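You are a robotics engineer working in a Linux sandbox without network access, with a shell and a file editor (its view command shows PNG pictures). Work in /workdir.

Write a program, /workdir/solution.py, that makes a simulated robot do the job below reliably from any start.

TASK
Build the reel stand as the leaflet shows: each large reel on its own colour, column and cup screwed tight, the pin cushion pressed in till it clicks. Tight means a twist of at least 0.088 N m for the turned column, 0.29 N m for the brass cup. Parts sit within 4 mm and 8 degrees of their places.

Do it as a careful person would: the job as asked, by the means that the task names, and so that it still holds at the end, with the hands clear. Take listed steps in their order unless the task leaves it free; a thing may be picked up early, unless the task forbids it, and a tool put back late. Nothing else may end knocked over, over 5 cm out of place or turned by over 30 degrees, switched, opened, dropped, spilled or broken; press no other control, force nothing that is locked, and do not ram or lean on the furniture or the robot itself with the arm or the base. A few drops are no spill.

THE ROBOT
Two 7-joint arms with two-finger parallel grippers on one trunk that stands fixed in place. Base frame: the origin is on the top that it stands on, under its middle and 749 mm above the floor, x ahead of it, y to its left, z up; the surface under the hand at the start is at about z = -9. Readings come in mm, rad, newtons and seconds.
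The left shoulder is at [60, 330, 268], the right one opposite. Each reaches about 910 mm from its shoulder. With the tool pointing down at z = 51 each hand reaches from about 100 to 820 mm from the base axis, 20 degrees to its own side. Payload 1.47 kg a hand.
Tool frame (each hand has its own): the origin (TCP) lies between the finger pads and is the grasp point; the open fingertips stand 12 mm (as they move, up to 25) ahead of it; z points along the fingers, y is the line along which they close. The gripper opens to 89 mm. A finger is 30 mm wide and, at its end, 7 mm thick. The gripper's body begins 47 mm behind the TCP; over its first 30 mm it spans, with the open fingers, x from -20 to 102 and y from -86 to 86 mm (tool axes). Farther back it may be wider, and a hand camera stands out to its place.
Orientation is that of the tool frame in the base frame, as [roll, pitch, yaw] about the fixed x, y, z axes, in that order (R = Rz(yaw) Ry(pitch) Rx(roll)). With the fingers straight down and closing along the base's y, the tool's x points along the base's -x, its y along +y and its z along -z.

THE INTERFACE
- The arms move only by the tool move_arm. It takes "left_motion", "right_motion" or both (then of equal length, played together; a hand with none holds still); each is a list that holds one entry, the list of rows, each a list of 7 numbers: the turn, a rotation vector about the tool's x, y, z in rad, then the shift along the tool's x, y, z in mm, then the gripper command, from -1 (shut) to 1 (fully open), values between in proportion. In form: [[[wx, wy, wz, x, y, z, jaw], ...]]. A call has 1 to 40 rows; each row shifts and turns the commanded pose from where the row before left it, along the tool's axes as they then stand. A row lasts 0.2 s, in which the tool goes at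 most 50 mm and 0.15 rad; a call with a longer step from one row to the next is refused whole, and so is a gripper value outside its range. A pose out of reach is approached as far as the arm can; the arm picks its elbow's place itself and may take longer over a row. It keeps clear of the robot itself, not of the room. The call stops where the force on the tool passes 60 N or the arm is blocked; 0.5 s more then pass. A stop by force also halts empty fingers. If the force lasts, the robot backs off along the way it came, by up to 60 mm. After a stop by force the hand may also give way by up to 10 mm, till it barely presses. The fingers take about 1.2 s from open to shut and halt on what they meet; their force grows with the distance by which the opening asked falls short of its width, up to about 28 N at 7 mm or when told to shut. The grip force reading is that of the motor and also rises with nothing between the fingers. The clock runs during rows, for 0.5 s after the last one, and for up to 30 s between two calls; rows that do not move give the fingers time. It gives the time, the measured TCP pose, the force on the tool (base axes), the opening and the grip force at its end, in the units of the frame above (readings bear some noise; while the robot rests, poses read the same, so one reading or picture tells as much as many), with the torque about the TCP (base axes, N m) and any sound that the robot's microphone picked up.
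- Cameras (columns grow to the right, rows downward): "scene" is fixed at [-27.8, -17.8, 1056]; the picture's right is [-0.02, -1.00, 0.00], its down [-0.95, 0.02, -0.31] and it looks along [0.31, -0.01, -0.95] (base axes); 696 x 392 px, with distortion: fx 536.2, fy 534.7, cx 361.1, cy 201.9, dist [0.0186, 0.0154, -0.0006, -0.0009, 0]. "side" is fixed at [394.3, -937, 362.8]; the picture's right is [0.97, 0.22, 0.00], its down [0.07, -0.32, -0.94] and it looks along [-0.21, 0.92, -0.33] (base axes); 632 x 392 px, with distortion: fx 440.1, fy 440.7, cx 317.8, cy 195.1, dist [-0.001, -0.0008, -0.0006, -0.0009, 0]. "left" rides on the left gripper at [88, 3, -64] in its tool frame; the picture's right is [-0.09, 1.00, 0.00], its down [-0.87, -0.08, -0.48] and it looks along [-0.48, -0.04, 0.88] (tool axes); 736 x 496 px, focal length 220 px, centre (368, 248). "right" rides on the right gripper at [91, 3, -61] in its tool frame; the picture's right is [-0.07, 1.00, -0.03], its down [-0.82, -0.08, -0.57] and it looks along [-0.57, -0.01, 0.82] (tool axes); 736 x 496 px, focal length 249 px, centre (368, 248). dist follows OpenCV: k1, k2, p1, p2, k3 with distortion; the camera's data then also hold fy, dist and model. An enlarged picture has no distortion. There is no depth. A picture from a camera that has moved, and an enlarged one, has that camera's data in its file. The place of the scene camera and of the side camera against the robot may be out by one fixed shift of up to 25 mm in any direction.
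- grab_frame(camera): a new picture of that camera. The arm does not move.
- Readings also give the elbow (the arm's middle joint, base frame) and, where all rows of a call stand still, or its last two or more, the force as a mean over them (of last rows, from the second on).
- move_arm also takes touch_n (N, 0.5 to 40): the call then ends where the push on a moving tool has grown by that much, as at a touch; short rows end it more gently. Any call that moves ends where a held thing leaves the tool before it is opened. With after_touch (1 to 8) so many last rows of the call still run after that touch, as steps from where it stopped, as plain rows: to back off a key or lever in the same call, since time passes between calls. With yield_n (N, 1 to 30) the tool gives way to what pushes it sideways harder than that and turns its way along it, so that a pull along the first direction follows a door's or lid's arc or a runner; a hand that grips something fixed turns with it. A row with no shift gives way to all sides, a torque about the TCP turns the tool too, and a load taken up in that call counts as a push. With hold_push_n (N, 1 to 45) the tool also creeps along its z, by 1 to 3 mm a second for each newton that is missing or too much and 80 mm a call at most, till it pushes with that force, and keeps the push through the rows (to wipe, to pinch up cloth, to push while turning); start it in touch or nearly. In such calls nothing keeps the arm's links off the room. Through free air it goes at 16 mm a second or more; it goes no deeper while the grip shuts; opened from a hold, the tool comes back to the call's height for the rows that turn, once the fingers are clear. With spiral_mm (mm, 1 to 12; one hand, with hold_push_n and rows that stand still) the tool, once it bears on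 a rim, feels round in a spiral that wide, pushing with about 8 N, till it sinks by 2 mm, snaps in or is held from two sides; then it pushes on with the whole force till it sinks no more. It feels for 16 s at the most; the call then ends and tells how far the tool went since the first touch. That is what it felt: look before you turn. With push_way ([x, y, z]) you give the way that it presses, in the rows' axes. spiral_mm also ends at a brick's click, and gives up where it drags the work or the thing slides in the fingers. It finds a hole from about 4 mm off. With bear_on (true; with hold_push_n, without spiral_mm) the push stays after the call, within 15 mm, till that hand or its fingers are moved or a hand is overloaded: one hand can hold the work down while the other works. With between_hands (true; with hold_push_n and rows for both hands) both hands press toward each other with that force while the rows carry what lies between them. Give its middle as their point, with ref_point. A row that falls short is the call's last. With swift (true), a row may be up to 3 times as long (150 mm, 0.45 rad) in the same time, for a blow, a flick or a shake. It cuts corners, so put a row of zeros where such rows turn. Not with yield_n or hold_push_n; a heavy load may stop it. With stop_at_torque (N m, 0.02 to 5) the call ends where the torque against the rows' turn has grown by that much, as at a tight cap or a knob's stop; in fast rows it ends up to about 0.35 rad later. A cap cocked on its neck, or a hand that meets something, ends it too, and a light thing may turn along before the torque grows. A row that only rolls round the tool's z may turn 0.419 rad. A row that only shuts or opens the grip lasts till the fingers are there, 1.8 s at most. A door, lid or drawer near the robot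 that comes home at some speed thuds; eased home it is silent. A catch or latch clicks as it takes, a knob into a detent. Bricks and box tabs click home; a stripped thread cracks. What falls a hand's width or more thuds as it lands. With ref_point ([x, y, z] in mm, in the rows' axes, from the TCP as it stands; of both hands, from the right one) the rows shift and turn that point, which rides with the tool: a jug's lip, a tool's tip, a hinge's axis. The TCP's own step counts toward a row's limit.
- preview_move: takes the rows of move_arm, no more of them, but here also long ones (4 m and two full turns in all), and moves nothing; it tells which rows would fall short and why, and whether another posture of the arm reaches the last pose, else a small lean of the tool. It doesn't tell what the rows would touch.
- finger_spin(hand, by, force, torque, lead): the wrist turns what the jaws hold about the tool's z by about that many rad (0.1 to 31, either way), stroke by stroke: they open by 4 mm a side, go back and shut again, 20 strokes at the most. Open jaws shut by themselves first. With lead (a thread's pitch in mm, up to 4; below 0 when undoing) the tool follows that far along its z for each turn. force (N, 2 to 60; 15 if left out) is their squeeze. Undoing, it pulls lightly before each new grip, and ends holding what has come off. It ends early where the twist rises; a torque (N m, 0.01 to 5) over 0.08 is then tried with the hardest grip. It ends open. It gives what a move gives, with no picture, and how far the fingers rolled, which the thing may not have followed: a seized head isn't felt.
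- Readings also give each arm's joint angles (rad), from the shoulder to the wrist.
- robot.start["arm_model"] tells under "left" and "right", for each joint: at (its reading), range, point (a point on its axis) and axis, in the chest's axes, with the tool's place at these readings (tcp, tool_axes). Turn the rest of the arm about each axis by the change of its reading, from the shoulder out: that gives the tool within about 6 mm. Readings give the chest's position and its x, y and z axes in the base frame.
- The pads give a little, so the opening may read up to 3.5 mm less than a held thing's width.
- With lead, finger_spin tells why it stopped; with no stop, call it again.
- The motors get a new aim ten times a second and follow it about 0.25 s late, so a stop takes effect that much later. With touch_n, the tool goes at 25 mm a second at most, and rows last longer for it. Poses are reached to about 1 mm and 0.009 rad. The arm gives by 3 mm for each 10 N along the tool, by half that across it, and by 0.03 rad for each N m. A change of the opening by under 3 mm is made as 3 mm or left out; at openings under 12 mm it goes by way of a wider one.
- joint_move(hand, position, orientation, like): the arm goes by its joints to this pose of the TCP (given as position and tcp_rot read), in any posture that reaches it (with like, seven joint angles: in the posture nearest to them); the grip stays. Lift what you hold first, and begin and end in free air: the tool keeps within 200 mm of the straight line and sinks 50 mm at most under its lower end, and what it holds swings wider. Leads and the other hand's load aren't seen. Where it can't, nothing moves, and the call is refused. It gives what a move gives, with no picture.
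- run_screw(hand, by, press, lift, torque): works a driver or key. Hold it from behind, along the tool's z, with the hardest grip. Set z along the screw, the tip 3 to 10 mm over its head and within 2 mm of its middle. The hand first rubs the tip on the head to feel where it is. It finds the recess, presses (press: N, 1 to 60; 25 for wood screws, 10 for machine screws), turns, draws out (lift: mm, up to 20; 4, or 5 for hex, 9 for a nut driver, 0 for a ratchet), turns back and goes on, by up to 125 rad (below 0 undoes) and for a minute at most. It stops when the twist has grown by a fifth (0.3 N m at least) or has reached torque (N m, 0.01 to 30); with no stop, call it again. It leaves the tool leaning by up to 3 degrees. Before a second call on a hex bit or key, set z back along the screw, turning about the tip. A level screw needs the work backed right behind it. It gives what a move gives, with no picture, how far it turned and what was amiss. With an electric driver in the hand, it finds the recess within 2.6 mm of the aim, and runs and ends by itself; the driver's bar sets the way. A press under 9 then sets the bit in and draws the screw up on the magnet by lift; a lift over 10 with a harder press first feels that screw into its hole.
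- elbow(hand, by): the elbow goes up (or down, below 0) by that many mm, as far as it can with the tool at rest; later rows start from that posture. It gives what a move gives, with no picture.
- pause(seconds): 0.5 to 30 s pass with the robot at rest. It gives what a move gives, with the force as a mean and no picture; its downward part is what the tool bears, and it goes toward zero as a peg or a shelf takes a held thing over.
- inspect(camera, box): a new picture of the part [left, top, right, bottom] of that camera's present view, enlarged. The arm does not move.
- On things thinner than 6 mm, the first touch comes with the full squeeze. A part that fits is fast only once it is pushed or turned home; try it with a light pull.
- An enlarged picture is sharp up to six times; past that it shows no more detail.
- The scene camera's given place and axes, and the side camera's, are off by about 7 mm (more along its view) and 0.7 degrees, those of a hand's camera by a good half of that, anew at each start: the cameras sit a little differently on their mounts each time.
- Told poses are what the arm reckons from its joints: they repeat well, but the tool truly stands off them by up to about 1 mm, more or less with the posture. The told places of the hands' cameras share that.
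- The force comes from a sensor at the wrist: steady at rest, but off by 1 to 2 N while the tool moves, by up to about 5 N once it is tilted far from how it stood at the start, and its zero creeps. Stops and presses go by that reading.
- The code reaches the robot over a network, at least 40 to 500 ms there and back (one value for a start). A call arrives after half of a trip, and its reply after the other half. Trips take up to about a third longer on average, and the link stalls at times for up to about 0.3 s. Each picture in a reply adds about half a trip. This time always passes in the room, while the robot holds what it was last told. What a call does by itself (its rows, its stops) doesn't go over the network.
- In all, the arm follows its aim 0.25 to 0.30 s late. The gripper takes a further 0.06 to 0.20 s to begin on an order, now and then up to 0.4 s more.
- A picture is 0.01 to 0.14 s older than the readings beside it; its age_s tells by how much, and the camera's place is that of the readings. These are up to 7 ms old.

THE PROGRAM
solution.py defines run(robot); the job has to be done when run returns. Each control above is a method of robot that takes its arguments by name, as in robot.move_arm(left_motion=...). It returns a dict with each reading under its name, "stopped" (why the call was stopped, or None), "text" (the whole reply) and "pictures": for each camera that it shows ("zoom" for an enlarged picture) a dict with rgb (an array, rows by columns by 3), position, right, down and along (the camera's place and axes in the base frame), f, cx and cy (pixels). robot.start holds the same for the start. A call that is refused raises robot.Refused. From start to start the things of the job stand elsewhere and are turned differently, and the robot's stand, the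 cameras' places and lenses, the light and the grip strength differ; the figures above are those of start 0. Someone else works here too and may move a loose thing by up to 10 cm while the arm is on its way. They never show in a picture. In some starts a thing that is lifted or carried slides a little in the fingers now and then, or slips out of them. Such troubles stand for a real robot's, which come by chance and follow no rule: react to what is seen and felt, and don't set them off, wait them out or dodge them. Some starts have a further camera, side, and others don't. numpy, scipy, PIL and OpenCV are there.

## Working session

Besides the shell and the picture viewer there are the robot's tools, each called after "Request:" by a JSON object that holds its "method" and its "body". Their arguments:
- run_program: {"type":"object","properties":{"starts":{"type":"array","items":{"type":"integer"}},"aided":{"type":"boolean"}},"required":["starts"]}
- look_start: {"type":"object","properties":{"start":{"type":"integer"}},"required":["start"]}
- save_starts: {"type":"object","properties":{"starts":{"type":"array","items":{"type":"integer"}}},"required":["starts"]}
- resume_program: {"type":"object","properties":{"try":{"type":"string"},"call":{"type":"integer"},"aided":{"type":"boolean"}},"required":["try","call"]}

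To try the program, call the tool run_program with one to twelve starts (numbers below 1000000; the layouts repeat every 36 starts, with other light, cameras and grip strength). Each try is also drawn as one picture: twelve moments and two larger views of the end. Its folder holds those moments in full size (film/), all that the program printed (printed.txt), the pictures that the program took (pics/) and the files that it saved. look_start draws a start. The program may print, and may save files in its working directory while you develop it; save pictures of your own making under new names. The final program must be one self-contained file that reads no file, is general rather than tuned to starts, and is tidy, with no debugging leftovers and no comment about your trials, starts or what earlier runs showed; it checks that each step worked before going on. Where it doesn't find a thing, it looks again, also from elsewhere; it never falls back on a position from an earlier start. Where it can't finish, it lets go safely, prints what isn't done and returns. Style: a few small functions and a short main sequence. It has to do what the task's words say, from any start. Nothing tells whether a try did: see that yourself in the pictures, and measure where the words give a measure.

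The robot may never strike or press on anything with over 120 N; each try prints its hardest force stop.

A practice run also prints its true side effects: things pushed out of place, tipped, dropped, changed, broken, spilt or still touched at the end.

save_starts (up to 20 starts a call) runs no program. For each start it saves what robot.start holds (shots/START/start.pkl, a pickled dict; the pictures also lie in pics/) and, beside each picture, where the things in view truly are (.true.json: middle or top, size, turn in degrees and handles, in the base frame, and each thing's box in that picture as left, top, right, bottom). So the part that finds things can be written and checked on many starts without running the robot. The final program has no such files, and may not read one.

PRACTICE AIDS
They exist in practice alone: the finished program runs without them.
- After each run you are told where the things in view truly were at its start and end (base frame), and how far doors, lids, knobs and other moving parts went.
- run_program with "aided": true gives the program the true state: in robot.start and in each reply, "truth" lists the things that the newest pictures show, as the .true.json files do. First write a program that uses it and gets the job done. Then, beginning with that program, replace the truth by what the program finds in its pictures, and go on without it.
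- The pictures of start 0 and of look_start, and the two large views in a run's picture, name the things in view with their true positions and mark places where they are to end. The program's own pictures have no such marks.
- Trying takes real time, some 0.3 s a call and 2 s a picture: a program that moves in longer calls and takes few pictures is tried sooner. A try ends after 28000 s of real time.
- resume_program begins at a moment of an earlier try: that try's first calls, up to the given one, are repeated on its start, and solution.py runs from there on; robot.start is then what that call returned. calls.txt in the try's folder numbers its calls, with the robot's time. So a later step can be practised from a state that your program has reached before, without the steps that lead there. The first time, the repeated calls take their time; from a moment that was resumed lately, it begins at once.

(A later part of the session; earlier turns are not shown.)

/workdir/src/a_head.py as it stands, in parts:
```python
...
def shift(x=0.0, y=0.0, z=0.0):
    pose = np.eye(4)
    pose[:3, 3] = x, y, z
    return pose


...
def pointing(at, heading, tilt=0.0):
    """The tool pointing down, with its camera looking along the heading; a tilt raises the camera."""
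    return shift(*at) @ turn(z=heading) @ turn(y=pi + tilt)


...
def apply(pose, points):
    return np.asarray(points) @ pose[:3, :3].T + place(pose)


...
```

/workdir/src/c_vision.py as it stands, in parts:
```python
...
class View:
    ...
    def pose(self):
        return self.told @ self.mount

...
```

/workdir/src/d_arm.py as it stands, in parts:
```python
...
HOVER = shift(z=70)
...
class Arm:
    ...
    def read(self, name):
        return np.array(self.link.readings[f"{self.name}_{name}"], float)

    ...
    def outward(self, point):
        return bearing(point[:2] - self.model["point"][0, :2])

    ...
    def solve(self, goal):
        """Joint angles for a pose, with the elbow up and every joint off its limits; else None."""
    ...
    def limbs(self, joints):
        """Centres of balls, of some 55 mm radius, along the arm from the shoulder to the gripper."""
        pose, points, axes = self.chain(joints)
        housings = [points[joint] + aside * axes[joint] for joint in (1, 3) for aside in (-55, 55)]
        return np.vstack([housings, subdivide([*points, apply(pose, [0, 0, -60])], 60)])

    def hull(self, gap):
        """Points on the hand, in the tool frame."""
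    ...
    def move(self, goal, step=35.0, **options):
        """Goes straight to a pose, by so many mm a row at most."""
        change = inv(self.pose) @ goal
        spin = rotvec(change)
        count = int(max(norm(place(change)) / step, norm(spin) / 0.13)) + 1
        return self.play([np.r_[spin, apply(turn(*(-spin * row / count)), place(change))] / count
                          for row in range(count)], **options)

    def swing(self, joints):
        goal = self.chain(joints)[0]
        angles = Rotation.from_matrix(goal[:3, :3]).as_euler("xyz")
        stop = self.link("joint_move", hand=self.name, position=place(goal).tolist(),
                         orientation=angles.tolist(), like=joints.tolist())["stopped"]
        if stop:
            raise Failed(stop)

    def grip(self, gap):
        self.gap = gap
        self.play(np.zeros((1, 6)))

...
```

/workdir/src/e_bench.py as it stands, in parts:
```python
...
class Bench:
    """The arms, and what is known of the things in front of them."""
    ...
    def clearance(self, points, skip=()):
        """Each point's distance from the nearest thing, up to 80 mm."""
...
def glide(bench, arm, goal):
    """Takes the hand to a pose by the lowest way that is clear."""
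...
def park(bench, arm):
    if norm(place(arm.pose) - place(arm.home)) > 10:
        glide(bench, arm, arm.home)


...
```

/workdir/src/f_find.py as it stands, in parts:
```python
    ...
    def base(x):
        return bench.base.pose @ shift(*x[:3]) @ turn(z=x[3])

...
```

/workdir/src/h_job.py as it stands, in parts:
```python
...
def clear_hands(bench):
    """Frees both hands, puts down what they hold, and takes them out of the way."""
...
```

Request:
{"method": "run_program", "body": {"starts": [144,145,146,148,149,150,151,152,153,154,156,157], "aided": true}}

```text
start 144: the program ran to its end; ended at 1355 s after 791 calls; force stops 0; side effects: none; picture: runs/020_start144/film.png
truly, at the start (base frame, mm): reel stand base middle [267.0, 66.0, 20.0], turned -102.0 degrees; large red reel middle [193.0, -293.0, 15.0], turned 153.0 degrees; large yellow reel middle [274.0, 371.0, 15.0], turned -127.0 degrees; large green reel middle [458.0, -32.0, 15.0], turned 118.0 degrees; large blue reel middle [489.0, 334.0, 15.0], turned -112.0 degrees; large pink reel middle [503.0, 236.0, 15.0], turned 177.0 degrees; upper tier middle [201.0, -156.0, 6.0], turned -28.0 degrees; brass pin middle [367.0, 344.0, 20.0], turned -17.0 degrees; small white reel middle [387.0, -348.0, 7.0], turned 5.0 degrees; brass pin middle [348.0, 311.0, 20.0], turned -24.0 degrees; small white reel middle [452.0, 103.0, 7.0], turned 27.0 degrees; brass pin middle [328.0, 278.0, 20.0], turned -147.0 degrees; small white reel middle [261.0, -395.0, 7.0], turned -173.0 degrees; brass pin middle [308.0, 245.0, 20.0], turned -73.0 degrees; small white reel middle [455.0, 18.0, 7.0], turned -172.0 degrees; turned column middle [404.0, -227.0, 7.0], turned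 -83.0 degrees
truly, at the end (base frame, mm): reel stand base middle [264.0, 68.0, 20.0], turned -102.0 degrees; large red reel middle [202.0, 82.0, 34.0], turned 1.0 degrees; large yellow reel middle [232.0, 12.0, 34.0], turned 150.0 degrees; large green reel middle [308.0, 20.0, 34.0], turned 110.0 degrees; large blue reel middle [324.0, 94.0, 34.0], turned -125.0 degrees; large pink reel middle [259.0, 131.0, 34.0], turned 97.0 degrees; upper tier middle [264.0, 68.0, 102.0], turned -12.0 degrees; brass pin middle [274.0, 113.0, 114.0], turned -119.0 degrees; small white reel middle [310.0, 57.0, 119.0], turned -11.0 degrees; brass pin middle [310.0, 58.0, 114.0], turned -25.0 degrees; small white reel middle [219.0, 78.0, 119.0], turned 151.0 degrees; brass pin middle [255.0, 22.0, 114.0], turned 121.0 degrees; small white reel middle [520.0, 135.0, 4.0], turned 20.0 degrees; brass pin middle [218.0, 77.0, 114.0], turned -164.0 degrees; small white reel middle [255.0, 21.0, 119.0], turned -177.0 degrees; turned column middle [264.0, 68.0, 69.0], turned 121.0 degrees
large reel: stopped (left hand): the held thing left the tool; the commanded pose is now the measured one
small reel: stopped (right hand): the held thing left the tool; the commanded pose is now the measured one
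small reel: no hand can get at the small reel
small reel: no hand can get at the small reel
small reel: no hand can get at the small reel
small reel: no hand can get at the small reel
small reel: no hand can get at the small reel
small reel: no hand can get at the small reel
Stopped, as the small reel could not be fitted. Not done: small reel, cushion.

start 145: the program ran to its end; ended at 1516 s after 778 calls; force stops 0; side effects: none; picture: runs/020_start145/film.png
truly, at the start (base frame, mm): reel stand base middle [262.0, 64.0, 26.0], turned -85.0 degrees; large red reel middle [309.0, 188.0, 21.0], turned 174.0 degrees; large yellow reel middle [429.0, 146.0, 21.0], turned 77.0 degrees; large green reel middle [214.0, 270.0, 21.0], turned -167.0 degrees; large blue reel middle [234.0, -312.0, 21.0], turned 30.0 degrees; large pink reel middle [415.0, -208.0, 21.0], turned -103.0 degrees; upper tier middle [222.0, -111.0, 13.0], turned 107.0 degrees; brass pin middle [356.0, -130.0, 26.0], turned 123.0 degrees; small white reel middle [300.0, 319.0, 14.0], turned -141.0 degrees; brass pin middle [353.0, -166.0, 26.0], turned 51.0 degrees; small white reel middle [333.0, -312.0, 14.0], turned 2.0 degrees; brass pin middle [349.0, -202.0, 26.0], turned -52.0 degrees; small white reel middle [132.0, 9.0, 14.0], turned 16.0 degrees; brass pin middle [346.0, -237.0, 26.0], turned -83.0 degrees; small white reel middle [125.0, 208.0, 14.0], turned 73.0 degrees; turned column middle [409.0, 7.0, 14.0], turned 49.0 degrees
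truly, at the end (base frame, mm): reel stand base middle [273.0, 54.0, 26.0], turned -97.0 degrees; large red reel middle [215.0, 61.0, 38.0], turned 78.0 degrees; large yellow reel middle [248.0, -1.0, 38.0], turned 53.0 degrees; large green reel middle [317.0, 12.0, 38.0], turned 160.0 degrees; large blue reel middle [325.0, 82.0, 38.0], turned 65.0 degrees; large pink reel middle [262.0, 112.0, 38.0], turned 178.0 degrees; upper tier middle [274.0, 53.0, 102.0], turned 84.0 degrees; brass pin middle [230.0, 58.0, 113.0], turned 73.0 degrees; small white reel middle [317.0, 49.0, 118.0], turned 157.0 degrees; brass pin middle [269.0, 10.0, 113.0], turned 125.0 degrees; small white reel middle [278.0, 98.0, 118.0], turned 36.0 degrees; brass pin middle [317.0, 49.0, 113.0], turned -69.0 degrees; small white reel middle [229.0, 58.0, 118.0], turned -36.0 degrees; brass pin middle [278.0, 97.0, 113.0], turned -33.0 degrees; small white reel middle [269.0, 11.0, 118.0], turned -116.0 degrees; turned column middle [273.0, 54.0, 71.0], turned 41.0 degrees
pin: the tier is not where it was seen
small reel: joint_move was refused: it found no way there; nothing moved
small reel: joint_move was refused: it found no way there; nothing moved
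small reel: joint_move was refused: it found no way there; nothing moved
small reel: joint_move was refused: it found no way there; nothing moved
The reel stand is built.

start 146: the program ran to its end; ended at 1201 s after 731 calls; force stops 0; side effects: none; picture: runs/020_start146/film.png
truly, at the start (base frame, mm): reel stand base middle [377.0, 119.0, 24.0], turned -167.0 degrees; large red reel middle [232.0, -325.0, 19.0], turned -26.0 degrees; large yellow reel middle [253.0, 253.0, 19.0], turned 17.0 degrees; large green reel middle [215.0, 575.0, 19.0], turned 105.0 degrees; large blue reel middle [382.0, -208.0, 19.0], turned 113.0 degrees; large pink reel middle [199.0, 42.0, 19.0], turned -16.0 degrees; upper tier middle [231.0, -99.0, 12.0], turned -127.0 degrees; brass pin middle [393.0, -22.0, 24.0], turned -32.0 degrees; small white reel middle [335.0, -23.0, 13.0], turned 134.0 degrees; brass pin middle [395.0, -57.0, 24.0], turned -139.0 degrees; small white reel middle [194.0, 160.0, 13.0], turned 140.0 degrees; brass pin middle [397.0, -91.0, 24.0], turned 10.0 degrees; small white reel middle [342.0, -178.0, 13.0], turned -15.0 degrees; brass pin middle [398.0, -126.0, 24.0], turned -36.0 degrees; small white reel middle [230.0, 427.0, 13.0], turned 141.0 degrees; turned column middle [360.0, 306.0, 13.0], turned -143.0 degrees
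truly, at the end (base frame, mm): reel stand base middle [374.0, 124.0, 24.0], turned -170.0 degrees; large red reel middle [365.0, 181.0, 37.0], turned -36.0 degrees; large yellow reel middle [318.0, 132.0, 37.0], turned -99.0 degrees; large green reel middle [348.0, 72.0, 37.0], turned 7.0 degrees; large blue reel middle [416.0, 84.0, 37.0], turned 119.0 degrees; large pink reel middle [426.0, 151.0, 37.0], turned 37.0 degrees; upper tier middle [374.0, 125.0, 99.0], turned -170.0 degrees; brass pin middle [367.0, 166.0, 109.0], turned 123.0 degrees; small white reel middle [332.0, 117.0, 114.0], turned 145.0 degrees; brass pin middle [333.0, 117.0, 109.0], turned -79.0 degrees; small white reel middle [367.0, 166.0, 114.0], turned 174.0 degrees; brass pin middle [382.0, 82.0, 109.0], turned -23.0 degrees; small white reel middle [416.0, 131.0, 114.0], turned -46.0 degrees; brass pin middle [416.0, 132.0, 109.0], turned 44.0 degrees; small white reel middle [382.0, 81.0, 114.0], turned -77.0 degrees; turned column middle [374.0, 124.0, 69.0], turned 22.0 degrees
column: the fingers were held up on their way
large reel: joint_move was refused: it found no way there; nothing moved
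large reel: stopped (left hand): the held thing left the tool; the commanded pose is now the measured one
The reel stand is built.

start 148: the program ran to its end; ended at 640 s after 539 calls; force stops 0; side effects: none; picture: runs/020_start148/film.png
truly, at the start (base frame, mm): reel stand base middle [182.0, 133.0, 23.0], turned 154.0 degrees; large red reel middle [72.0, -71.0, 18.0], turned 32.0 degrees; large yellow reel middle [151.0, 518.0, 18.0], turned 35.0 degrees; large green reel middle [386.0, -205.0, 18.0], turned 32.0 degrees; large blue reel middle [121.0, -123.0, 18.0], turned 95.0 degrees; large pink reel middle [446.0, 376.0, 18.0], turned 145.0 degrees; upper tier middle [308.0, -117.0, 9.0], turned -82.0 degrees; brass pin middle [241.0, 451.0, 23.0], turned 50.0 degrees; small white reel middle [345.0, 190.0, 10.0], turned -152.0 degrees; brass pin middle [235.0, 415.0, 23.0], turned 82.0 degrees; small white reel middle [92.0, 251.0, 10.0], turned -77.0 degrees; brass pin middle [228.0, 379.0, 23.0], turned -73.0 degrees; small white reel middle [360.0, 61.0, 10.0], turned 10.0 degrees; brass pin middle [222.0, 343.0, 23.0], turned -156.0 degrees; small white reel middle [258.0, -209.0, 10.0], turned -100.0 degrees; turned column middle [417.0, -96.0, 10.0], turned -87.0 degrees
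truly, at the end (base frame, mm): reel stand base middle [182.0, 133.0, 23.0], turned 154.0 degrees; large red reel middle [72.0, -71.0, 18.0], turned 32.0 degrees; large yellow reel middle [151.0, 518.0, 18.0], turned 35.0 degrees; large green reel middle [386.0, -205.0, 18.0], turned 32.0 degrees; large blue reel middle [121.0, -123.0, 18.0], turned 95.0 degrees; large pink reel middle [446.0, 376.0, 18.0], turned 145.0 degrees; upper tier middle [308.0, -117.0, 9.0], turned -82.0 degrees; brass pin middle [241.0, 451.0, 23.0], turned 50.0 degrees; small white reel middle [345.0, 190.0, 10.0], turned -152.0 degrees; brass pin middle [235.0, 415.0, 23.0], turned 82.0 degrees; small white reel middle [92.0, 251.0, 10.0], turned -77.0 degrees; brass pin middle [228.0, 379.0, 23.0], turned -73.0 degrees; small white reel middle [360.0, 61.0, 10.0], turned 10.0 degrees; brass pin middle [222.0, 343.0, 23.0], turned -156.0 degrees; small white reel middle [258.0, -209.0, 10.0], turned -100.0 degrees; turned column middle [417.0, -96.0, 10.0], turned -87.0 degrees
column: joint_move was refused: it found no way there; nothing moved
column: joint_move was refused: it found no way there; nothing moved
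column: joint_move was refused: it found no way there; nothing moved
column: joint_move was refused: it found no way there; nothing moved
column: joint_move was refused: it found no way there; nothing moved
column: joint_move was refused: it found no way there; nothing moved
column: joint_move was refused: it found no way there; nothing moved
Stopped, as the column could not be fitted. Not done: column, large reel, large reel, large reel, large reel, large reel, tier, cup, pin, pin, pin, pin, small reel, small reel, small reel, small reel, cushion.

start 149: the program ran to its end; ended at 1151 s after 650 calls; force stops 0; side effects: none; picture: runs/020_start149/film.png
truly, at the start (base frame, mm): reel stand base middle [284.0, 55.0, 24.0], turned -78.0 degrees; large red reel middle [423.0, -414.0, 19.0], turned -33.0 degrees; large yellow reel middle [370.0, 192.0, 19.0], turned 117.0 degrees; large green reel middle [354.0, 363.0, 19.0], turned 94.0 degrees; large blue reel middle [256.0, 199.0, 19.0], turned 40.0 degrees; large pink reel middle [432.0, 165.0, 19.0], turned -80.0 degrees; upper tier middle [129.0, -184.0, 11.0], turned 77.0 degrees; brass pin middle [333.0, -155.0, 24.0], turned -178.0 degrees; small white reel middle [90.0, 178.0, 12.0], turned 38.0 degrees; brass pin middle [361.0, -178.0, 24.0], turned 72.0 degrees; small white reel middle [285.0, -110.0, 12.0], turned 170.0 degrees; brass pin middle [388.0, -201.0, 24.0], turned 168.0 degrees; small white reel middle [457.0, -353.0, 12.0], turned -176.0 degrees; brass pin middle [416.0, -224.0, 24.0], turned -139.0 degrees; small white reel middle [184.0, -410.0, 12.0], turned -167.0 degrees; turned column middle [332.0, 269.0, 12.0], turned -112.0 degrees
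truly, at the end (base frame, mm): reel stand base middle [282.0, 49.0, 24.0], turned -81.0 degrees; large red reel middle [222.0, 39.0, 37.0], turned -114.0 degrees; large yellow reel middle [273.0, -11.0, 37.0], turned 61.0 degrees; large green reel middle [336.0, 22.0, 37.0], turned 71.0 degrees; large blue reel middle [325.0, 91.0, 37.0], turned 0.0 degrees; large pink reel middle [254.0, 101.0, 37.0], turned -52.0 degrees; upper tier middle [282.0, 48.0, 101.0], turned 16.0 degrees; brass pin middle [240.0, 36.0, 112.0], turned 165.0 degrees; small white reel middle [295.0, 5.0, 116.0], turned -160.0 degrees; brass pin middle [294.0, 6.0, 112.0], turned -34.0 degrees; small white reel middle [240.0, 35.0, 116.0], turned -119.0 degrees; brass pin middle [324.0, 60.0, 112.0], turned 152.0 degrees; small white reel middle [270.0, 90.0, 117.0], turned -82.0 degrees; brass pin middle [270.0, 90.0, 112.0], turned -37.0 degrees; small white reel middle [323.0, 60.0, 116.0], turned 171.0 degrees; turned column middle [282.0, 49.0, 70.0], turned -143.0 degrees
tier: joint_move was refused: it found no way there; nothing moved
The reel stand is built.

start 150: the program ran to its end; ended at 1979 s after 941 calls; force stops 0; side effects: none; picture: runs/020_start150/film.png
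truly, at the start (base frame, mm): reel stand base middle [302.0, 23.0, 21.0], turned -74.0 degrees; large red reel middle [186.0, -314.0, 16.0], turned -90.0 degrees; large yellow reel middle [359.0, -343.0, 16.0], turned 164.0 degrees; large green reel middle [340.0, -131.0, 16.0], turned 12.0 degrees; large blue reel middle [473.0, -8.0, 16.0], turned -128.0 degrees; large pink reel middle [275.0, 192.0, 16.0], turned 103.0 degrees; upper tier middle [191.0, -161.0, 7.0], turned 150.0 degrees; brass pin middle [393.0, 414.0, 21.0], turned -71.0 degrees; small white reel middle [452.0, 354.0, 8.0], turned -167.0 degrees; brass pin middle [357.0, 406.0, 21.0], turned -14.0 degrees; small white reel middle [125.0, 221.0, 8.0], turned -8.0 degrees; brass pin middle [321.0, 398.0, 21.0], turned 127.0 degrees; small white reel middle [448.0, -333.0, 8.0], turned -80.0 degrees; brass pin middle [285.0, 389.0, 21.0], turned 156.0 degrees; small white reel middle [184.0, 183.0, 8.0], turned -81.0 degrees; turned column middle [380.0, -188.0, 8.0], turned 86.0 degrees
truly, at the end (base frame, mm): reel stand base middle [304.0, 24.0, 21.0], turned -75.0 degrees; large red reel middle [244.0, 10.0, 34.0], turned 84.0 degrees; large yellow reel middle [300.0, -37.0, 34.0], turned -131.0 degrees; large green reel middle [361.0, 2.0, 34.0], turned 34.0 degrees; large blue reel middle [343.0, 72.0, 34.0], turned -112.0 degrees; large pink reel middle [271.0, 76.0, 34.0], turned 40.0 degrees; upper tier middle [304.0, 24.0, 99.0], turned -163.0 degrees; brass pin middle [291.0, 67.0, 111.0], turned -139.0 degrees; small white reel middle [292.0, 66.0, 116.0], turned -177.0 degrees; brass pin middle [347.0, 37.0, 111.0], turned 139.0 degrees; small white reel middle [317.0, -19.0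, 116.0], turned 175.0 degrees; brass pin middle [317.0, -19.0, 111.0], turned 55.0 degrees; small white reel middle [347.0, 37.0, 116.0], turned -54.0 degrees; brass pin middle [261.0, 11.0, 111.0], turned 5.0 degrees; small white reel middle [261.0, 12.0, 116.0], turned -172.0 degrees; turned column middle [304.0, 24.0, 68.0], turned 177.0 degrees
column: stopped in row 6 (left hand): the held thing left the tool; the commanded pose is now the measured one
large reel: joint_move was refused: it found no way there; nothing moved
pin: stopped (left hand): the held thing left the tool; the commanded pose is now the measured one
pin: the pin is not where it was seen
pin: the pin is not where it was seen
pin: joint_move was refused: it found no way there; nothing moved
small reel: joint_move was refused: it found no way there; nothing moved
small reel: joint_move was refused: it found no way there; nothing moved
The reel stand is built.

start 151: the program ran to its end; ended at 1118 s after 684 calls; force stops 0; side effects: none; picture: runs/020_start151/film.png
truly, at the start (base frame, mm): reel stand base middle [314.0, -106.0, 26.0], turned -95.0 degrees; large red reel middle [513.0, 142.0, 21.0], turned 47.0 degrees; large yellow reel middle [177.0, 58.0, 21.0], turned -59.0 degrees; large green reel middle [429.0, -510.0, 21.0], turned 71.0 degrees; large blue reel middle [367.0, -439.0, 21.0], turned 159.0 degrees; large pink reel middle [449.0, 18.0, 21.0], turned -13.0 degrees; upper tier middle [143.0, -165.0, 13.0], turned 49.0 degrees; brass pin middle [374.0, -258.0, 26.0], turned 75.0 degrees; small white reel middle [383.0, -210.0, 14.0], turned 173.0 degrees; brass pin middle [375.0, -294.0, 26.0], turned 128.0 degrees; small white reel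 middle [344.0, -504.0, 14.0], turned 73.0 degrees; brass pin middle [376.0, -329.0, 26.0], turned 74.0 degrees; small white reel middle [369.0, 254.0, 14.0], turned -102.0 degrees; brass pin middle [377.0, -365.0, 26.0], turned -45.0 degrees; small white reel middle [76.0, 126.0, 14.0], turned 98.0 degrees; turned column middle [349.0, 32.0, 14.0], turned 117.0 degrees
truly, at the end (base frame, mm): reel stand base middle [315.0, -104.0, 26.0], turned -93.0 degrees; large red reel middle [256.0, -100.0, 39.0], turned -21.0 degrees; large yellow reel middle [294.0, -159.0, 39.0], turned -104.0 degrees; large green reel middle [360.0, -141.0, 39.0], turned 1.0 degrees; large blue reel middle [365.0, -72.0, 39.0], turned 128.0 degrees; large pink reel middle [300.0, -47.0, 39.0], turned 12.0 degrees; upper tier middle [314.0, -104.0, 102.0], turned 88.0 degrees; brass pin middle [270.0, -102.0, 113.0], turned 124.0 degrees; small white reel middle [271.0, -102.0, 118.0], turned -104.0 degrees; brass pin middle [313.0, -147.0, 113.0], turned 90.0 degrees; small white reel middle [316.0, -61.0, 118.0], turned 104.0 degrees; brass pin middle [358.0, -105.0, 113.0], turned 73.0 degrees; small white reel middle [357.0, -105.0, 118.0], turned -82.0 degrees; brass pin middle [315.0, -60.0, 113.0], turned 26.0 degrees; small white reel middle [313.0, -147.0, 118.0], turned 132.0 degrees; turned column middle [315.0, -104.0, 71.0], turned -103.0 degrees
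large reel: the fingers did not get hold
The reel stand is built.

start 152: the program ran to its end; ended at 1143 s after 636 calls; force stops 0; side effects: none; picture: runs/020_start152/film.png
truly, at the start (base frame, mm): reel stand base middle [308.0, -30.0, 25.0], turned -83.0 degrees; large red reel middle [173.0, 374.0, 20.0], turned 31.0 degrees; large yellow reel middle [411.0, 156.0, 20.0], turned -65.0 degrees; large green reel middle [461.0, 1.0, 20.0], turned 176.0 degrees; large blue reel middle [574.0, -304.0, 20.0], turned 60.0 degrees; large pink reel middle [344.0, 263.0, 20.0], turned 130.0 degrees; upper tier middle [245.0, -231.0, 12.0], turned -60.0 degrees; brass pin middle [447.0, -86.0, 25.0], turned -32.0 degrees; small white reel middle [387.0, -210.0, 13.0], turned -138.0 degrees; brass pin middle [451.0, -121.0, 25.0], turned -55.0 degrees; small white reel middle [225.0, 264.0, 13.0], turned 69.0 degrees; brass pin middle [455.0, -156.0, 25.0], turned 1.0 degrees; small white reel middle [424.0, 109.0, 13.0], turned 45.0 degrees; brass pin middle [459.0, -191.0, 25.0], turned 110.0 degrees; small white reel middle [380.0, -318.0, 13.0], turned 126.0 degrees; turned column middle [244.0, 124.0, 13.0], turned -36.0 degrees
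truly, at the end (base frame, mm): reel stand base middle [308.0, -30.0, 25.0], turned -83.0 degrees; large red reel middle [249.0, -37.0, 38.0], turned -161.0 degrees; large yellow reel middle [297.0, -88.0, 38.0], turned -52.0 degrees; large green reel middle [360.0, -59.0, 38.0], turned 127.0 degrees; large blue reel middle [351.0, 10.0, 38.0], turned -152.0 degrees; large pink reel middle [283.0, 24.0, 38.0], turned 50.0 degrees; upper tier middle [309.0, -30.0, 100.0], turned -82.0 degrees; brass pin middle [266.0, -36.0, 111.0], turned -48.0 degrees; small white reel middle [315.0, -72.0, 116.0], turned -60.0 degrees; brass pin middle [315.0, -73.0, 111.0], turned 19.0 degrees; small white reel middle [352.0, -24.0, 116.0], turned 7.0 degrees; brass pin middle [352.0, -24.0, 111.0], turned -18.0 degrees; small white reel middle [267.0, -35.0, 116.0], turned -11.0 degrees; brass pin middle [303.0, 13.0, 111.0], turned -174.0 degrees; small white reel middle [303.0, 13.0, 116.0], turned -122.0 degrees; turned column middle [308.0, -30.0, 70.0], turned -54.0 degrees
The reel stand is built.

start 153: the program ran to its end; ended at 1503 s after 729 calls; force stops 0; side effects: none; picture: runs/020_start153/film.png
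truly, at the start (base frame, mm): reel stand base middle [258.0, 39.0, 23.0], turned -95.0 degrees; large red reel middle [142.0, 193.0, 18.0], turned 3.0 degrees; large yellow reel middle [471.0, -257.0, 18.0], turned -64.0 degrees; large green reel middle [133.0, -77.0, 18.0], turned 156.0 degrees; large blue reel middle [398.0, 24.0, 18.0], turned -142.0 degrees; large pink reel middle [171.0, -273.0, 18.0], turned -106.0 degrees; upper tier middle [309.0, -137.0, 11.0], turned -10.0 degrees; brass pin middle [431.0, -22.0, 23.0], turned 176.0 degrees; small white reel middle [403.0, 252.0, 12.0], turned -149.0 degrees; brass pin middle [423.0, -55.0, 23.0], turned 97.0 degrees; small white reel middle [356.0, 199.0, 12.0], turned -39.0 degrees; brass pin middle [416.0, -89.0, 23.0], turned 19.0 degrees; small white reel middle [245.0, 338.0, 12.0], turned 125.0 degrees; brass pin middle [409.0, -122.0, 23.0], turned 101.0 degrees; small white reel middle [362.0, -393.0, 12.0], turned 156.0 degrees; turned column middle [268.0, 193.0, 12.0], turned -67.0 degrees
truly, at the end (base frame, mm): reel stand base middle [260.0, 41.0, 23.0], turned -97.0 degrees; large red reel middle [203.0, 47.0, 35.0], turned -143.0 degrees; large yellow reel middle [236.0, -10.0, 35.0], turned -4.0 degrees; large green reel middle [301.0, 3.0, 35.0], turned -164.0 degrees; large blue reel middle [309.0, 69.0, 35.0], turned -91.0 degrees; large pink reel middle [249.0, 97.0, 35.0], turned -30.0 degrees; upper tier middle [259.0, 42.0, 96.0], turned -6.0 degrees; brass pin middle [217.0, 47.0, 107.0], turned 132.0 degrees; small white reel middle [254.0, 0.0, 111.0], turned 157.0 degrees; brass pin middle [254.0, 0.0, 107.0], turned 135.0 degrees; small white reel middle [218.0,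 47.0, 111.0], turned -98.0 degrees; brass pin middle [300.0, 37.0, 107.0], turned 70.0 degrees; small white reel middle [301.0, 37.0, 111.0], turned 76.0 degrees; brass pin middle [264.0, 84.0, 107.0], turned 165.0 degrees; small white reel middle [264.0, 84.0, 111.0], turned -174.0 degrees; turned column middle [260.0, 41.0, 67.0], turned 144.0 degrees
large reel: the fingers were held up on their way
large reel: joint_move was refused: it found no way there; nothing moved
The reel stand is built.

start 154: the program ran to its end; ended at 1179 s after 667 calls; force stops 0; side effects: none; picture: runs/020_start154/film.png
truly, at the start (base frame, mm): reel stand base middle [314.0, 69.0, 23.0], turned -17.0 degrees; large red reel middle [343.0, -238.0, 18.0], turned -180.0 degrees; large yellow reel middle [219.0, 333.0, 18.0], turned 83.0 degrees; large green reel middle [392.0, 483.0, 18.0], turned 167.0 degrees; large blue reel middle [449.0, 205.0, 18.0], turned 58.0 degrees; large pink reel middle [526.0, -275.0, 18.0], turned -43.0 degrees; upper tier middle [297.0, -153.0, 10.0], turned -102.0 degrees; brass pin middle [445.0, -98.0, 23.0], turned -42.0 degrees; small white reel middle [458.0, -54.0, 11.0], turned -50.0 degrees; brass pin middle [434.0, -131.0, 23.0], turned 153.0 degrees; small white reel middle [274.0, 286.0, 11.0], turned -46.0 degrees; brass pin middle [423.0, -163.0, 23.0], turned -30.0 degrees; small white reel middle [528.0, 202.0, 11.0], turned 157.0 degrees; brass pin middle [412.0, -196.0, 23.0], turned 178.0 degrees; small white reel middle [344.0, -326.0, 11.0], turned -91.0 degrees; turned column middle [163.0, 147.0, 11.0], turned 95.0 degrees
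truly, at the end (base frame, mm): reel stand base middle [316.0, 71.0, 23.0], turned -17.0 degrees; large red reel middle [299.0, 16.0, 35.0], turned 164.0 degrees; large yellow reel middle [363.0, 37.0, 35.0], turned 69.0 degrees; large green reel middle [363.0, 105.0, 35.0], turned -107.0 degrees; large blue reel middle [298.0, 126.0, 35.0], turned 21.0 degrees; large pink reel middle [258.0, 71.0, 35.0], turned 12.0 degrees; upper tier middle [316.0, 72.0, 97.0], turned -108.0 degrees; brass pin middle [303.0, 32.0, 107.0], turned -1.0 degrees; small white reel middle [303.0, 31.0, 112.0], turned -46.0 degrees; brass pin middle [357.0, 59.0, 107.0], turned 172.0 degrees; small white reel middle [357.0, 60.0, 112.0], turned -141.0 degrees; brass pin middle [329.0, 112.0, 107.0], turned 3.0 degrees; small white reel middle [330.0, 112.0, 112.0], turned 34.0 degrees; brass pin middle [276.0, 85.0, 107.0], turned 145.0 degrees; small white reel middle [276.0, 85.0, 112.0], turned -114.0 degrees; turned column middle [316.0, 71.0, 67.0], turned 86.0 degrees
large reel: the fingers did not get hold
The reel stand is built.

start 156: the program ran to its end; ended at 1190 s after 700 calls; force stops 0; side effects: none; picture: runs/020_start156/film.png
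truly, at the start (base frame, mm): reel stand base middle [278.0, 111.0, 29.0], turned -96.0 degrees; large red reel middle [254.0, -95.0, 23.0], turned -172.0 degrees; large yellow reel middle [173.0, -81.0, 23.0], turned 73.0 degrees; large green reel middle [94.0, 77.0, 23.0], turned -169.0 degrees; large blue reel middle [177.0, 418.0, 23.0], turned 172.0 degrees; large pink reel middle [422.0, 131.0, 23.0], turned -23.0 degrees; upper tier middle [410.0, -321.0, 15.0], turned 63.0 degrees; brass pin middle [378.0, -40.0, 29.0], turned 69.0 degrees; small white reel middle [393.0, 350.0, 16.0], turned -165.0 degrees; brass pin middle [389.0, -77.0, 29.0], turned -159.0 degrees; small white reel middle [388.0, 292.0, 16.0], turned 167.0 degrees; brass pin middle [401.0, -114.0, 29.0], turned -102.0 degrees; small white reel middle [172.0, -163.0, 16.0], turned -78.0 degrees; brass pin middle [412.0, -151.0, 29.0], turned 158.0 degrees; small white reel middle [321.0, 431.0, 16.0], turned -141.0 degrees; turned column middle [292.0, 327.0, 16.0], turned -161.0 degrees
truly, at the end (base frame, mm): reel stand base middle [279.0, 112.0, 29.0], turned -96.0 degrees; large red reel middle [216.0, 119.0, 43.0], turned -150.0 degrees; large yellow reel middle [253.0, 54.0, 43.0], turned 83.0 degrees; large green reel middle [327.0, 68.0, 43.0], turned -118.0 degrees; large blue reel middle [336.0, 144.0, 43.0], turned -126.0 degrees; large pink reel middle [266.0, 176.0, 43.0], turned 10.0 degrees; upper tier middle [279.0, 112.0, 112.0], turned 83.0 degrees; brass pin middle [232.0, 118.0, 124.0], turned 29.0 degrees; small white reel middle [274.0, 66.0, 129.0], turned 157.0 degrees; brass pin middle [274.0, 65.0, 124.0], turned -112.0 degrees; small white reel middle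 [232.0, 117.0, 129.0], turned 74.0 degrees; brass pin middle [326.0, 107.0, 124.0], turned -53.0 degrees; small white reel middle [326.0, 106.0, 129.0], turned -9.0 degrees; brass pin middle [285.0, 160.0, 124.0], turned -151.0 degrees; small white reel middle [285.0, 159.0, 129.0], turned 178.0 degrees; turned column middle [279.0, 112.0, 78.0], turned 3.0 degrees
column: the fingers did not get hold
The reel stand is built.

start 157: the program ran to its end; ended at 1143 s after 640 calls; force stops 0; side effects: none; picture: runs/020_start157/film.png
truly, at the start (base frame, mm): reel stand base middle [290.0, 93.0, 26.0], turned -79.0 degrees; large red reel middle [451.0, 209.0, 21.0], turned 34.0 degrees; large yellow reel middle [437.0, -178.0, 21.0], turned -131.0 degrees; large green reel middle [333.0, 354.0, 21.0], turned 101.0 degrees; large blue reel middle [391.0, -213.0, 21.0], turned -109.0 degrees; large pink reel middle [118.0, 60.0, 21.0], turned -28.0 degrees; upper tier middle [158.0, -111.0, 13.0], turned -109.0 degrees; brass pin middle [357.0, -39.0, 26.0], turned 88.0 degrees; small white reel middle [335.0, -251.0, 14.0], turned 160.0 degrees; brass pin middle [362.0, -73.0, 26.0], turned 1.0 degrees; small white reel middle [255.0, 276.0, 14.0], turned -54.0 degrees; brass pin middle [368.0, -108.0, 26.0], turned 36.0 degrees; small white reel middle [445.0, 355.0, 14.0], turned -53.0 degrees; brass pin middle [373.0, -142.0, 26.0], turned 87.0 degrees; small white reel middle [188.0, 368.0, 14.0], turned 83.0 degrees; turned column middle [486.0, 454.0, 14.0], turned 108.0 degrees
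truly, at the end (base frame, mm): reel stand base middle [291.0, 93.0, 26.0], turned -78.0 degrees; large red reel middle [234.0, 81.0, 39.0], turned 84.0 degrees; large yellow reel middle [285.0, 36.0, 39.0], turned -87.0 degrees; large green reel middle [344.0, 69.0, 39.0], turned 84.0 degrees; large blue reel middle [330.0, 136.0, 39.0], turned -118.0 degrees; large pink reel middle [263.0, 144.0, 39.0], turned -2.0 degrees; upper tier middle [291.0, 93.0, 101.0], turned -79.0 degrees; brass pin middle [249.0, 85.0, 111.0], turned 32.0 degrees; small white reel middle [283.0, 135.0, 116.0], turned -158.0 degrees; brass pin middle [299.0, 51.0, 111.0], turned -33.0 degrees; small white reel middle [249.0, 85.0, 116.0], turned -143.0 degrees; brass pin middle [332.0, 101.0, 111.0], turned 92.0 degrees; small white reel middle [332.0, 100.0, 116.0], turned -84.0 degrees; brass pin middle [283.0, 135.0, 111.0], turned 160.0 degrees; small white reel middle [300.0, 50.0, 116.0], turned -157.0 degrees; turned column middle [291.0, 93.0, 71.0], turned 117.0 degrees
The reel stand is built.
```

```bash
cd /workdir; for d in runs/020_*; do echo "== $d"; grep -B1 -E 'FAILED' $d/log.txt | grep -v '^--' | cut -c1-170 | uniq | head -14; done | sed 's/joint_move was refused: it found no way there; nothing moved/NOWAY/; s/; the commanded pose.*//' | head -120
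```

```text
== runs/020_start144
200       l p [316.9, 203.6, 209.5] j7 -0.349 F [-0.3, -0.4, 0.4] Tz -0.02 o 0.0   the held thing left the tool
200 FAILED in glide stopped (left hand): the held thing left the tool
200 FAILED in insert stopped (left hand): the held thing left the tool
592       r p [341.6, 4.1, 206.0] j7 -0.208 F [-1.6, 2.1, 0.5] Tz 0.03 o 0.0   the held thing left the tool
592 FAILED in glide stopped (right hand): the held thing left the tool
592 FAILED in insert stopped (right hand): the held thing left the tool
625 survey base [264.6  67.9 167.6] block [337 294   2]; small [520 135   5]T89; cushi [123 231   7] cpu 161
625 FAILED in choose_grasp no hand can get at the small reel q 0.33
657 survey base [264.7  67.5 168.1] block [337 294   2]; small [520 135   5]T89; cushi [123 230   7] cpu 188
657 FAILED in choose_grasp no hand can get at the small reel q 0.27
689 survey base [264.4  68.  168. ] block [337 294   2]; small [520 135   5]T89; cushi [122 231   7] cpu 212
689 FAILED in choose_grasp no hand can get at the small reel q 0.35
722 survey base [264.5  67.6 167.8] block [337 294   2]; small [520 135   5]T89; cushi [123 230   7] cpu 236
722 FAILED in choose_grasp no hand can get at the small reel q 0.14
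== runs/020_start145
427    inserted [  1.5 -13.7  -2.2]
428 FAILED in locate the tier is not where it was seen q 0.46
428 FAILED in look_at_stand the tier is not where it was seen q 0.46
428 FAILED in check_seated the tier is not where it was seen q 0.46
536   grasp small reel right lean -0.30 at [124.1 208.5  14. ]
537 FAILED in glide NOWAY q 0.86
571   grasp small reel right lean -0.30 at [124.5 208.5  14. ]
572 FAILED in glide NOWAY q 0.00
604   grasp small reel right lean -0.30 at [124.4 208.5  14. ]
605 FAILED in glide NOWAY q 0.42
638   grasp small reel right lean 0.30 at [124.3 208.6  14. ]
639 FAILED in glide NOWAY q 0.27
== runs/020_start146
94       l p [352.1, 289.7, 35.4] j7 -1.965 F [0.2, -0.4, 0.3] Tz 0.01 o 37.9   touch
94 FAILED in take the fingers were held up on their way q 0.92
210   grasp large reel left lean 0.00 at [ 232.  -324.9   19. ]
213 FAILED in glide NOWAY q 0.91
310       l p [274.8, 525.8, 200.0] j7 -1.963 F [-0.6, 0.4, -0.4] Tz -0.01 o 0.0   the held thing left the tool
310 FAILED in glide stopped (left hand): the held thing left the tool
310 FAILED in insert stopped (left hand): the held thing left the tool
== runs/020_start148
11   done clear_hands
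81 FAILED in glide NOWAY q 0.90
81 FAILED in calibrate NOWAY q 0.90
81 FAILED in survey NOWAY q 0.90
87   done clear_hands
157 FAILED in glide NOWAY q 0.91
157 FAILED in calibrate NOWAY q 0.91
157 FAILED in survey NOWAY q 0.91
163   done clear_hands
232 FAILED in glide NOWAY q 0.90
232 FAILED in calibrate NOWAY q 0.90
232 FAILED in survey NOWAY q 0.90
238   done clear_hands
307 FAILED in glide NOWAY q 0.91
== runs/020_start149
300   grasp tier left lean -0.15 at [ 129.3 -184.8   10.8]
302 FAILED in glide NOWAY q 0.89
== runs/020_start150
223   grasp large reel left lean -0.30 at [ 187.3 -313.1   15.2]
225 FAILED in glide NOWAY q 0.94
529       l p [395.6, 181.7, 244.5] j7 0.538 F [0.2, 0.9, 0.6] Tz 0.02 o 0.0   the held thing left the tool
529 FAILED in glide stopped (left hand): the held thing left the tool
529 FAILED in insert stopped (left hand): the held thing left the tool
562   grasp pin left lean -0.15 at [416.8 402.8  15.2]
568 FAILED in locate the pin is not where it was seen q 0.25
601   grasp pin left lean 0.00 at [415.4 214.8  15.2]
607 FAILED in locate the pin is not where it was seen q 0.54
640   grasp pin left lean -1.57 at [411.9 222.4  -3.8]
643 FAILED in glide NOWAY q 0.21
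765   grasp small reel right lean -0.30 at [126.8 221.    8. ]
766 FAILED in glide NOWAY q 0.90
800   grasp small reel right lean -0.30 at [126.7 221.3   8. ]
== runs/020_start151
271    locate large reel r q 0.89 at [ 368.  -438.6   -0.5] moved [ 0.7 -0.4] -3.8
276 FAILED in take the fingers did not get hold q 0.89
== runs/020_start152
== runs/020_start153
177     ['right hand out of reach, approached as far as the arm can: row 1 (row 1: the arm would meet the other arm; short by 5.0 mm and 0.0 rad)']
177 FAILED in take the fingers were held up on their way q 0.92
211   grasp large reel right lean 0.15 at [141.8 193.   18.3]
212 FAILED in glide NOWAY q 0.26
== runs/020_start154
177    locate large reel r q 0.95 at [ 342.6 -238.1   -3. ] moved [-0.1  0.2] 3.4
182 FAILED in take the fingers did not get hold q 0.95
== runs/020_start156
97    locate column l q 0.94 at [346.  349.7  15.7] moved [-0.4 -0.2] 0.4
102 FAILED in take the fingers did not get hold q 0.94
== runs/020_start157
```

```bash
cd /workdir && grep -n -i -B2 -m2 'refus' runs/020_start148/calls.txt | cut -c1-400; head -12 runs/020_start148/calls.txt | cut -c1-300
```

```text
1 0.1 s grab_frame
2 0.3 s grab_frame
3 2.0 s move_arm
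4 3.5 s move_arm
5 4.4 s move_arm
6 5.2 s move_arm
7 7.6 s joint_move
8 10.4 s joint_move
9 11.3 s move_arm
10 14.7 s joint_move
11 15.6 s move_arm
12 16.4 s move_arm
```

```bash
cd /workdir && cat > dev/e11.py <<'E'

import pickle
def run(robot):
    b = Bench(robot); rng = np.random.default_rng(int(abs(robot.start['left_position'][0] * 10)))
    for arm in b.arms:
        arm.move(shift(min(0, 420 - arm.pose[0, 3]), 0, max(0, 410 - arm.pose[2, 3])) @ arm.pose)
    clear_hands(b); b.base.pose = shift(450, 0, -5); out = []
    for arm in b.arms:
        other = b.other(arm); park(b, other); arm.grip(50)
        neutral = pointing((300, 0, 200), arm.outward(np.array([300, 0])) + pi); glide(b, arm, neutral); n = 0
        while n < 70:
            at = (rng.uniform(40, 300), -arm.side * rng.uniform(100, 420), 45)
            tool = pointing(at, rng.uniform(-pi, pi), rng.choice([0, 0, -.15, .15, -.3, .3, -.45]))
            j0, j = arm.solve(tool), arm.solve(HOVER @ tool)
            if j is None or j0 is None or b.clearance(apply(tool, arm.hull(50))).min() < 1: continue
            apart = cdist(arm.limbs(j0), other.limbs(other.solve(other.home))).min() - 130
            if not -15 < apart < 70: continue
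            n += 1; rec = dict(arm=arm.name, tool=tool, j=j, j0=j0, other=other.read('joint angles'), apart=apart)
            try:
                arm.swing(j); rec['got'] = arm.read('joint angles'); rec['text'] = b.link.told[-1]
                rec['preview'] = robot.preview_move(**{arm.name + '_motion': [[[0, 0, 0, *map(float, -5 * arm.pose[2, :3]), 0.12]] * 14]})['text']
                arm.swing(arm.solve(neutral))
            except Failed as e:
                rec['fail'] = str(e)
            out.append(rec)
        pickle.dump(dict(out=out, start={k: v for k, v in robot.start.items() if k != 'pictures'}, lens=[a.lens for a in b.arms]), open('ex.pkl', 'wb'))
E
tools/mk dev/e11.py
```

```text
1233 /workdir/solution.py
```

Request:
{"method": "run_program", "body": {"starts": [152,157], "aided": true}}

```text
start 152: the program ran to its end; ended at 748 s after 393 calls; force stops 0; side effects: none; picture: runs/021_start152/film.png
truly, at the start (base frame, mm): reel stand base middle [308.0, -30.0, 25.0], turned -83.0 degrees; large red reel middle [173.0, 374.0, 20.0], turned 31.0 degrees; large yellow reel middle [411.0, 156.0, 20.0], turned -65.0 degrees; large green reel middle [461.0, 1.0, 20.0], turned 176.0 degrees; large blue reel middle [574.0, -304.0, 20.0], turned 60.0 degrees; large pink reel middle [344.0, 263.0, 20.0], turned 130.0 degrees; upper tier middle [245.0, -231.0, 12.0], turned -60.0 degrees; brass pin middle [447.0, -86.0, 25.0], turned -32.0 degrees; small white reel middle [387.0, -210.0, 13.0], turned -138.0 degrees; brass pin middle [451.0, -121.0, 25.0], turned -55.0 degrees; small white reel middle [225.0, 264.0, 13.0], turned 69.0 degrees; brass pin middle [455.0, -156.0, 25.0], turned 1.0 degrees; small white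 reel middle [424.0, 109.0, 13.0], turned 45.0 degrees; brass pin middle [459.0, -191.0, 25.0], turned 110.0 degrees; small white reel middle [380.0, -318.0, 13.0], turned 126.0 degrees; turned column middle [244.0, 124.0, 13.0], turned -36.0 degrees
truly, at the end (base frame, mm): reel stand base middle [308.0, -30.0, 25.0], turned -83.0 degrees; large red reel middle [173.0, 374.0, 20.0], turned 31.0 degrees; large yellow reel middle [411.0, 156.0, 20.0], turned -65.0 degrees; large green reel middle [461.0, 1.0, 20.0], turned 176.0 degrees; large blue reel middle [574.0, -304.0, 20.0], turned 60.0 degrees; large pink reel middle [344.0, 263.0, 20.0], turned 130.0 degrees; upper tier middle [245.0, -231.0, 12.0], turned -60.0 degrees; brass pin middle [447.0, -86.0, 25.0], turned -32.0 degrees; small white reel middle [387.0, -210.0, 13.0], turned -138.0 degrees; brass pin middle [451.0, -121.0, 25.0], turned -55.0 degrees; small white reel middle [225.0, 264.0, 13.0], turned 69.0 degrees; brass pin middle [455.0, -156.0, 25.0], turned 1.0 degrees; small white reel middle [424.0, 109.0, 13.0], turned 45.0 degrees; brass pin middle [459.0, -191.0, 25.0], turned 110.0 degrees; small white reel middle [380.0, -318.0, 13.0], turned 126.0 degrees; turned column middle [244.0, 124.0, 13.0], turned -36.0 degrees

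start 157: the program ran to its end; ended at 674 s after 369 calls; force stops 0; side effects: none; picture: runs/021_start157/film.png
truly, at the start (base frame, mm): reel stand base middle [290.0, 93.0, 26.0], turned -79.0 degrees; large red reel middle [451.0, 209.0, 21.0], turned 34.0 degrees; large yellow reel middle [437.0, -178.0, 21.0], turned -131.0 degrees; large green reel middle [333.0, 354.0, 21.0], turned 101.0 degrees; large blue reel middle [391.0, -213.0, 21.0], turned -109.0 degrees; large pink reel middle [118.0, 60.0, 21.0], turned -28.0 degrees; upper tier middle [158.0, -111.0, 13.0], turned -109.0 degrees; brass pin middle [357.0, -39.0, 26.0], turned 88.0 degrees; small white reel middle [335.0, -251.0, 14.0], turned 160.0 degrees; brass pin middle [362.0, -73.0, 26.0], turned 1.0 degrees; small white reel middle [255.0, 276.0, 14.0], turned -54.0 degrees; brass pin middle [368.0, -108.0, 26.0], turned 36.0 degrees; small white reel middle [445.0, 355.0, 14.0], turned -53.0 degrees; brass pin middle [373.0, -142.0, 26.0], turned 87.0 degrees; small white reel middle [188.0, 368.0, 14.0], turned 83.0 degrees; turned column middle [486.0, 454.0, 14.0], turned 108.0 degrees
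truly, at the end (base frame, mm): reel stand base middle [290.0, 93.0, 26.0], turned -79.0 degrees; large red reel middle [451.0, 209.0, 21.0], turned 34.0 degrees; large yellow reel middle [437.0, -178.0, 21.0], turned -131.0 degrees; large green reel middle [333.0, 354.0, 21.0], turned 101.0 degrees; large blue reel middle [391.0, -213.0, 21.0], turned -109.0 degrees; large pink reel middle [118.0, 60.0, 21.0], turned -28.0 degrees; upper tier middle [158.0, -111.0, 13.0], turned -109.0 degrees; brass pin middle [357.0, -39.0, 26.0], turned 88.0 degrees; small white reel middle [335.0, -251.0, 14.0], turned 160.0 degrees; brass pin middle [362.0, -73.0, 26.0], turned 1.0 degrees; small white reel middle [255.0, 276.0, 14.0], turned -54.0 degrees; brass pin middle [368.0, -108.0, 26.0], turned 36.0 degrees; small white reel middle [445.0, 355.0, 14.0], turned -53.0 degrees; brass pin middle [373.0, -142.0, 26.0], turned 87.0 degrees; small white reel middle [188.0, 368.0, 14.0], turned 83.0 degrees; turned column middle [486.0, 454.0, 14.0], turned 108.0 degrees
```

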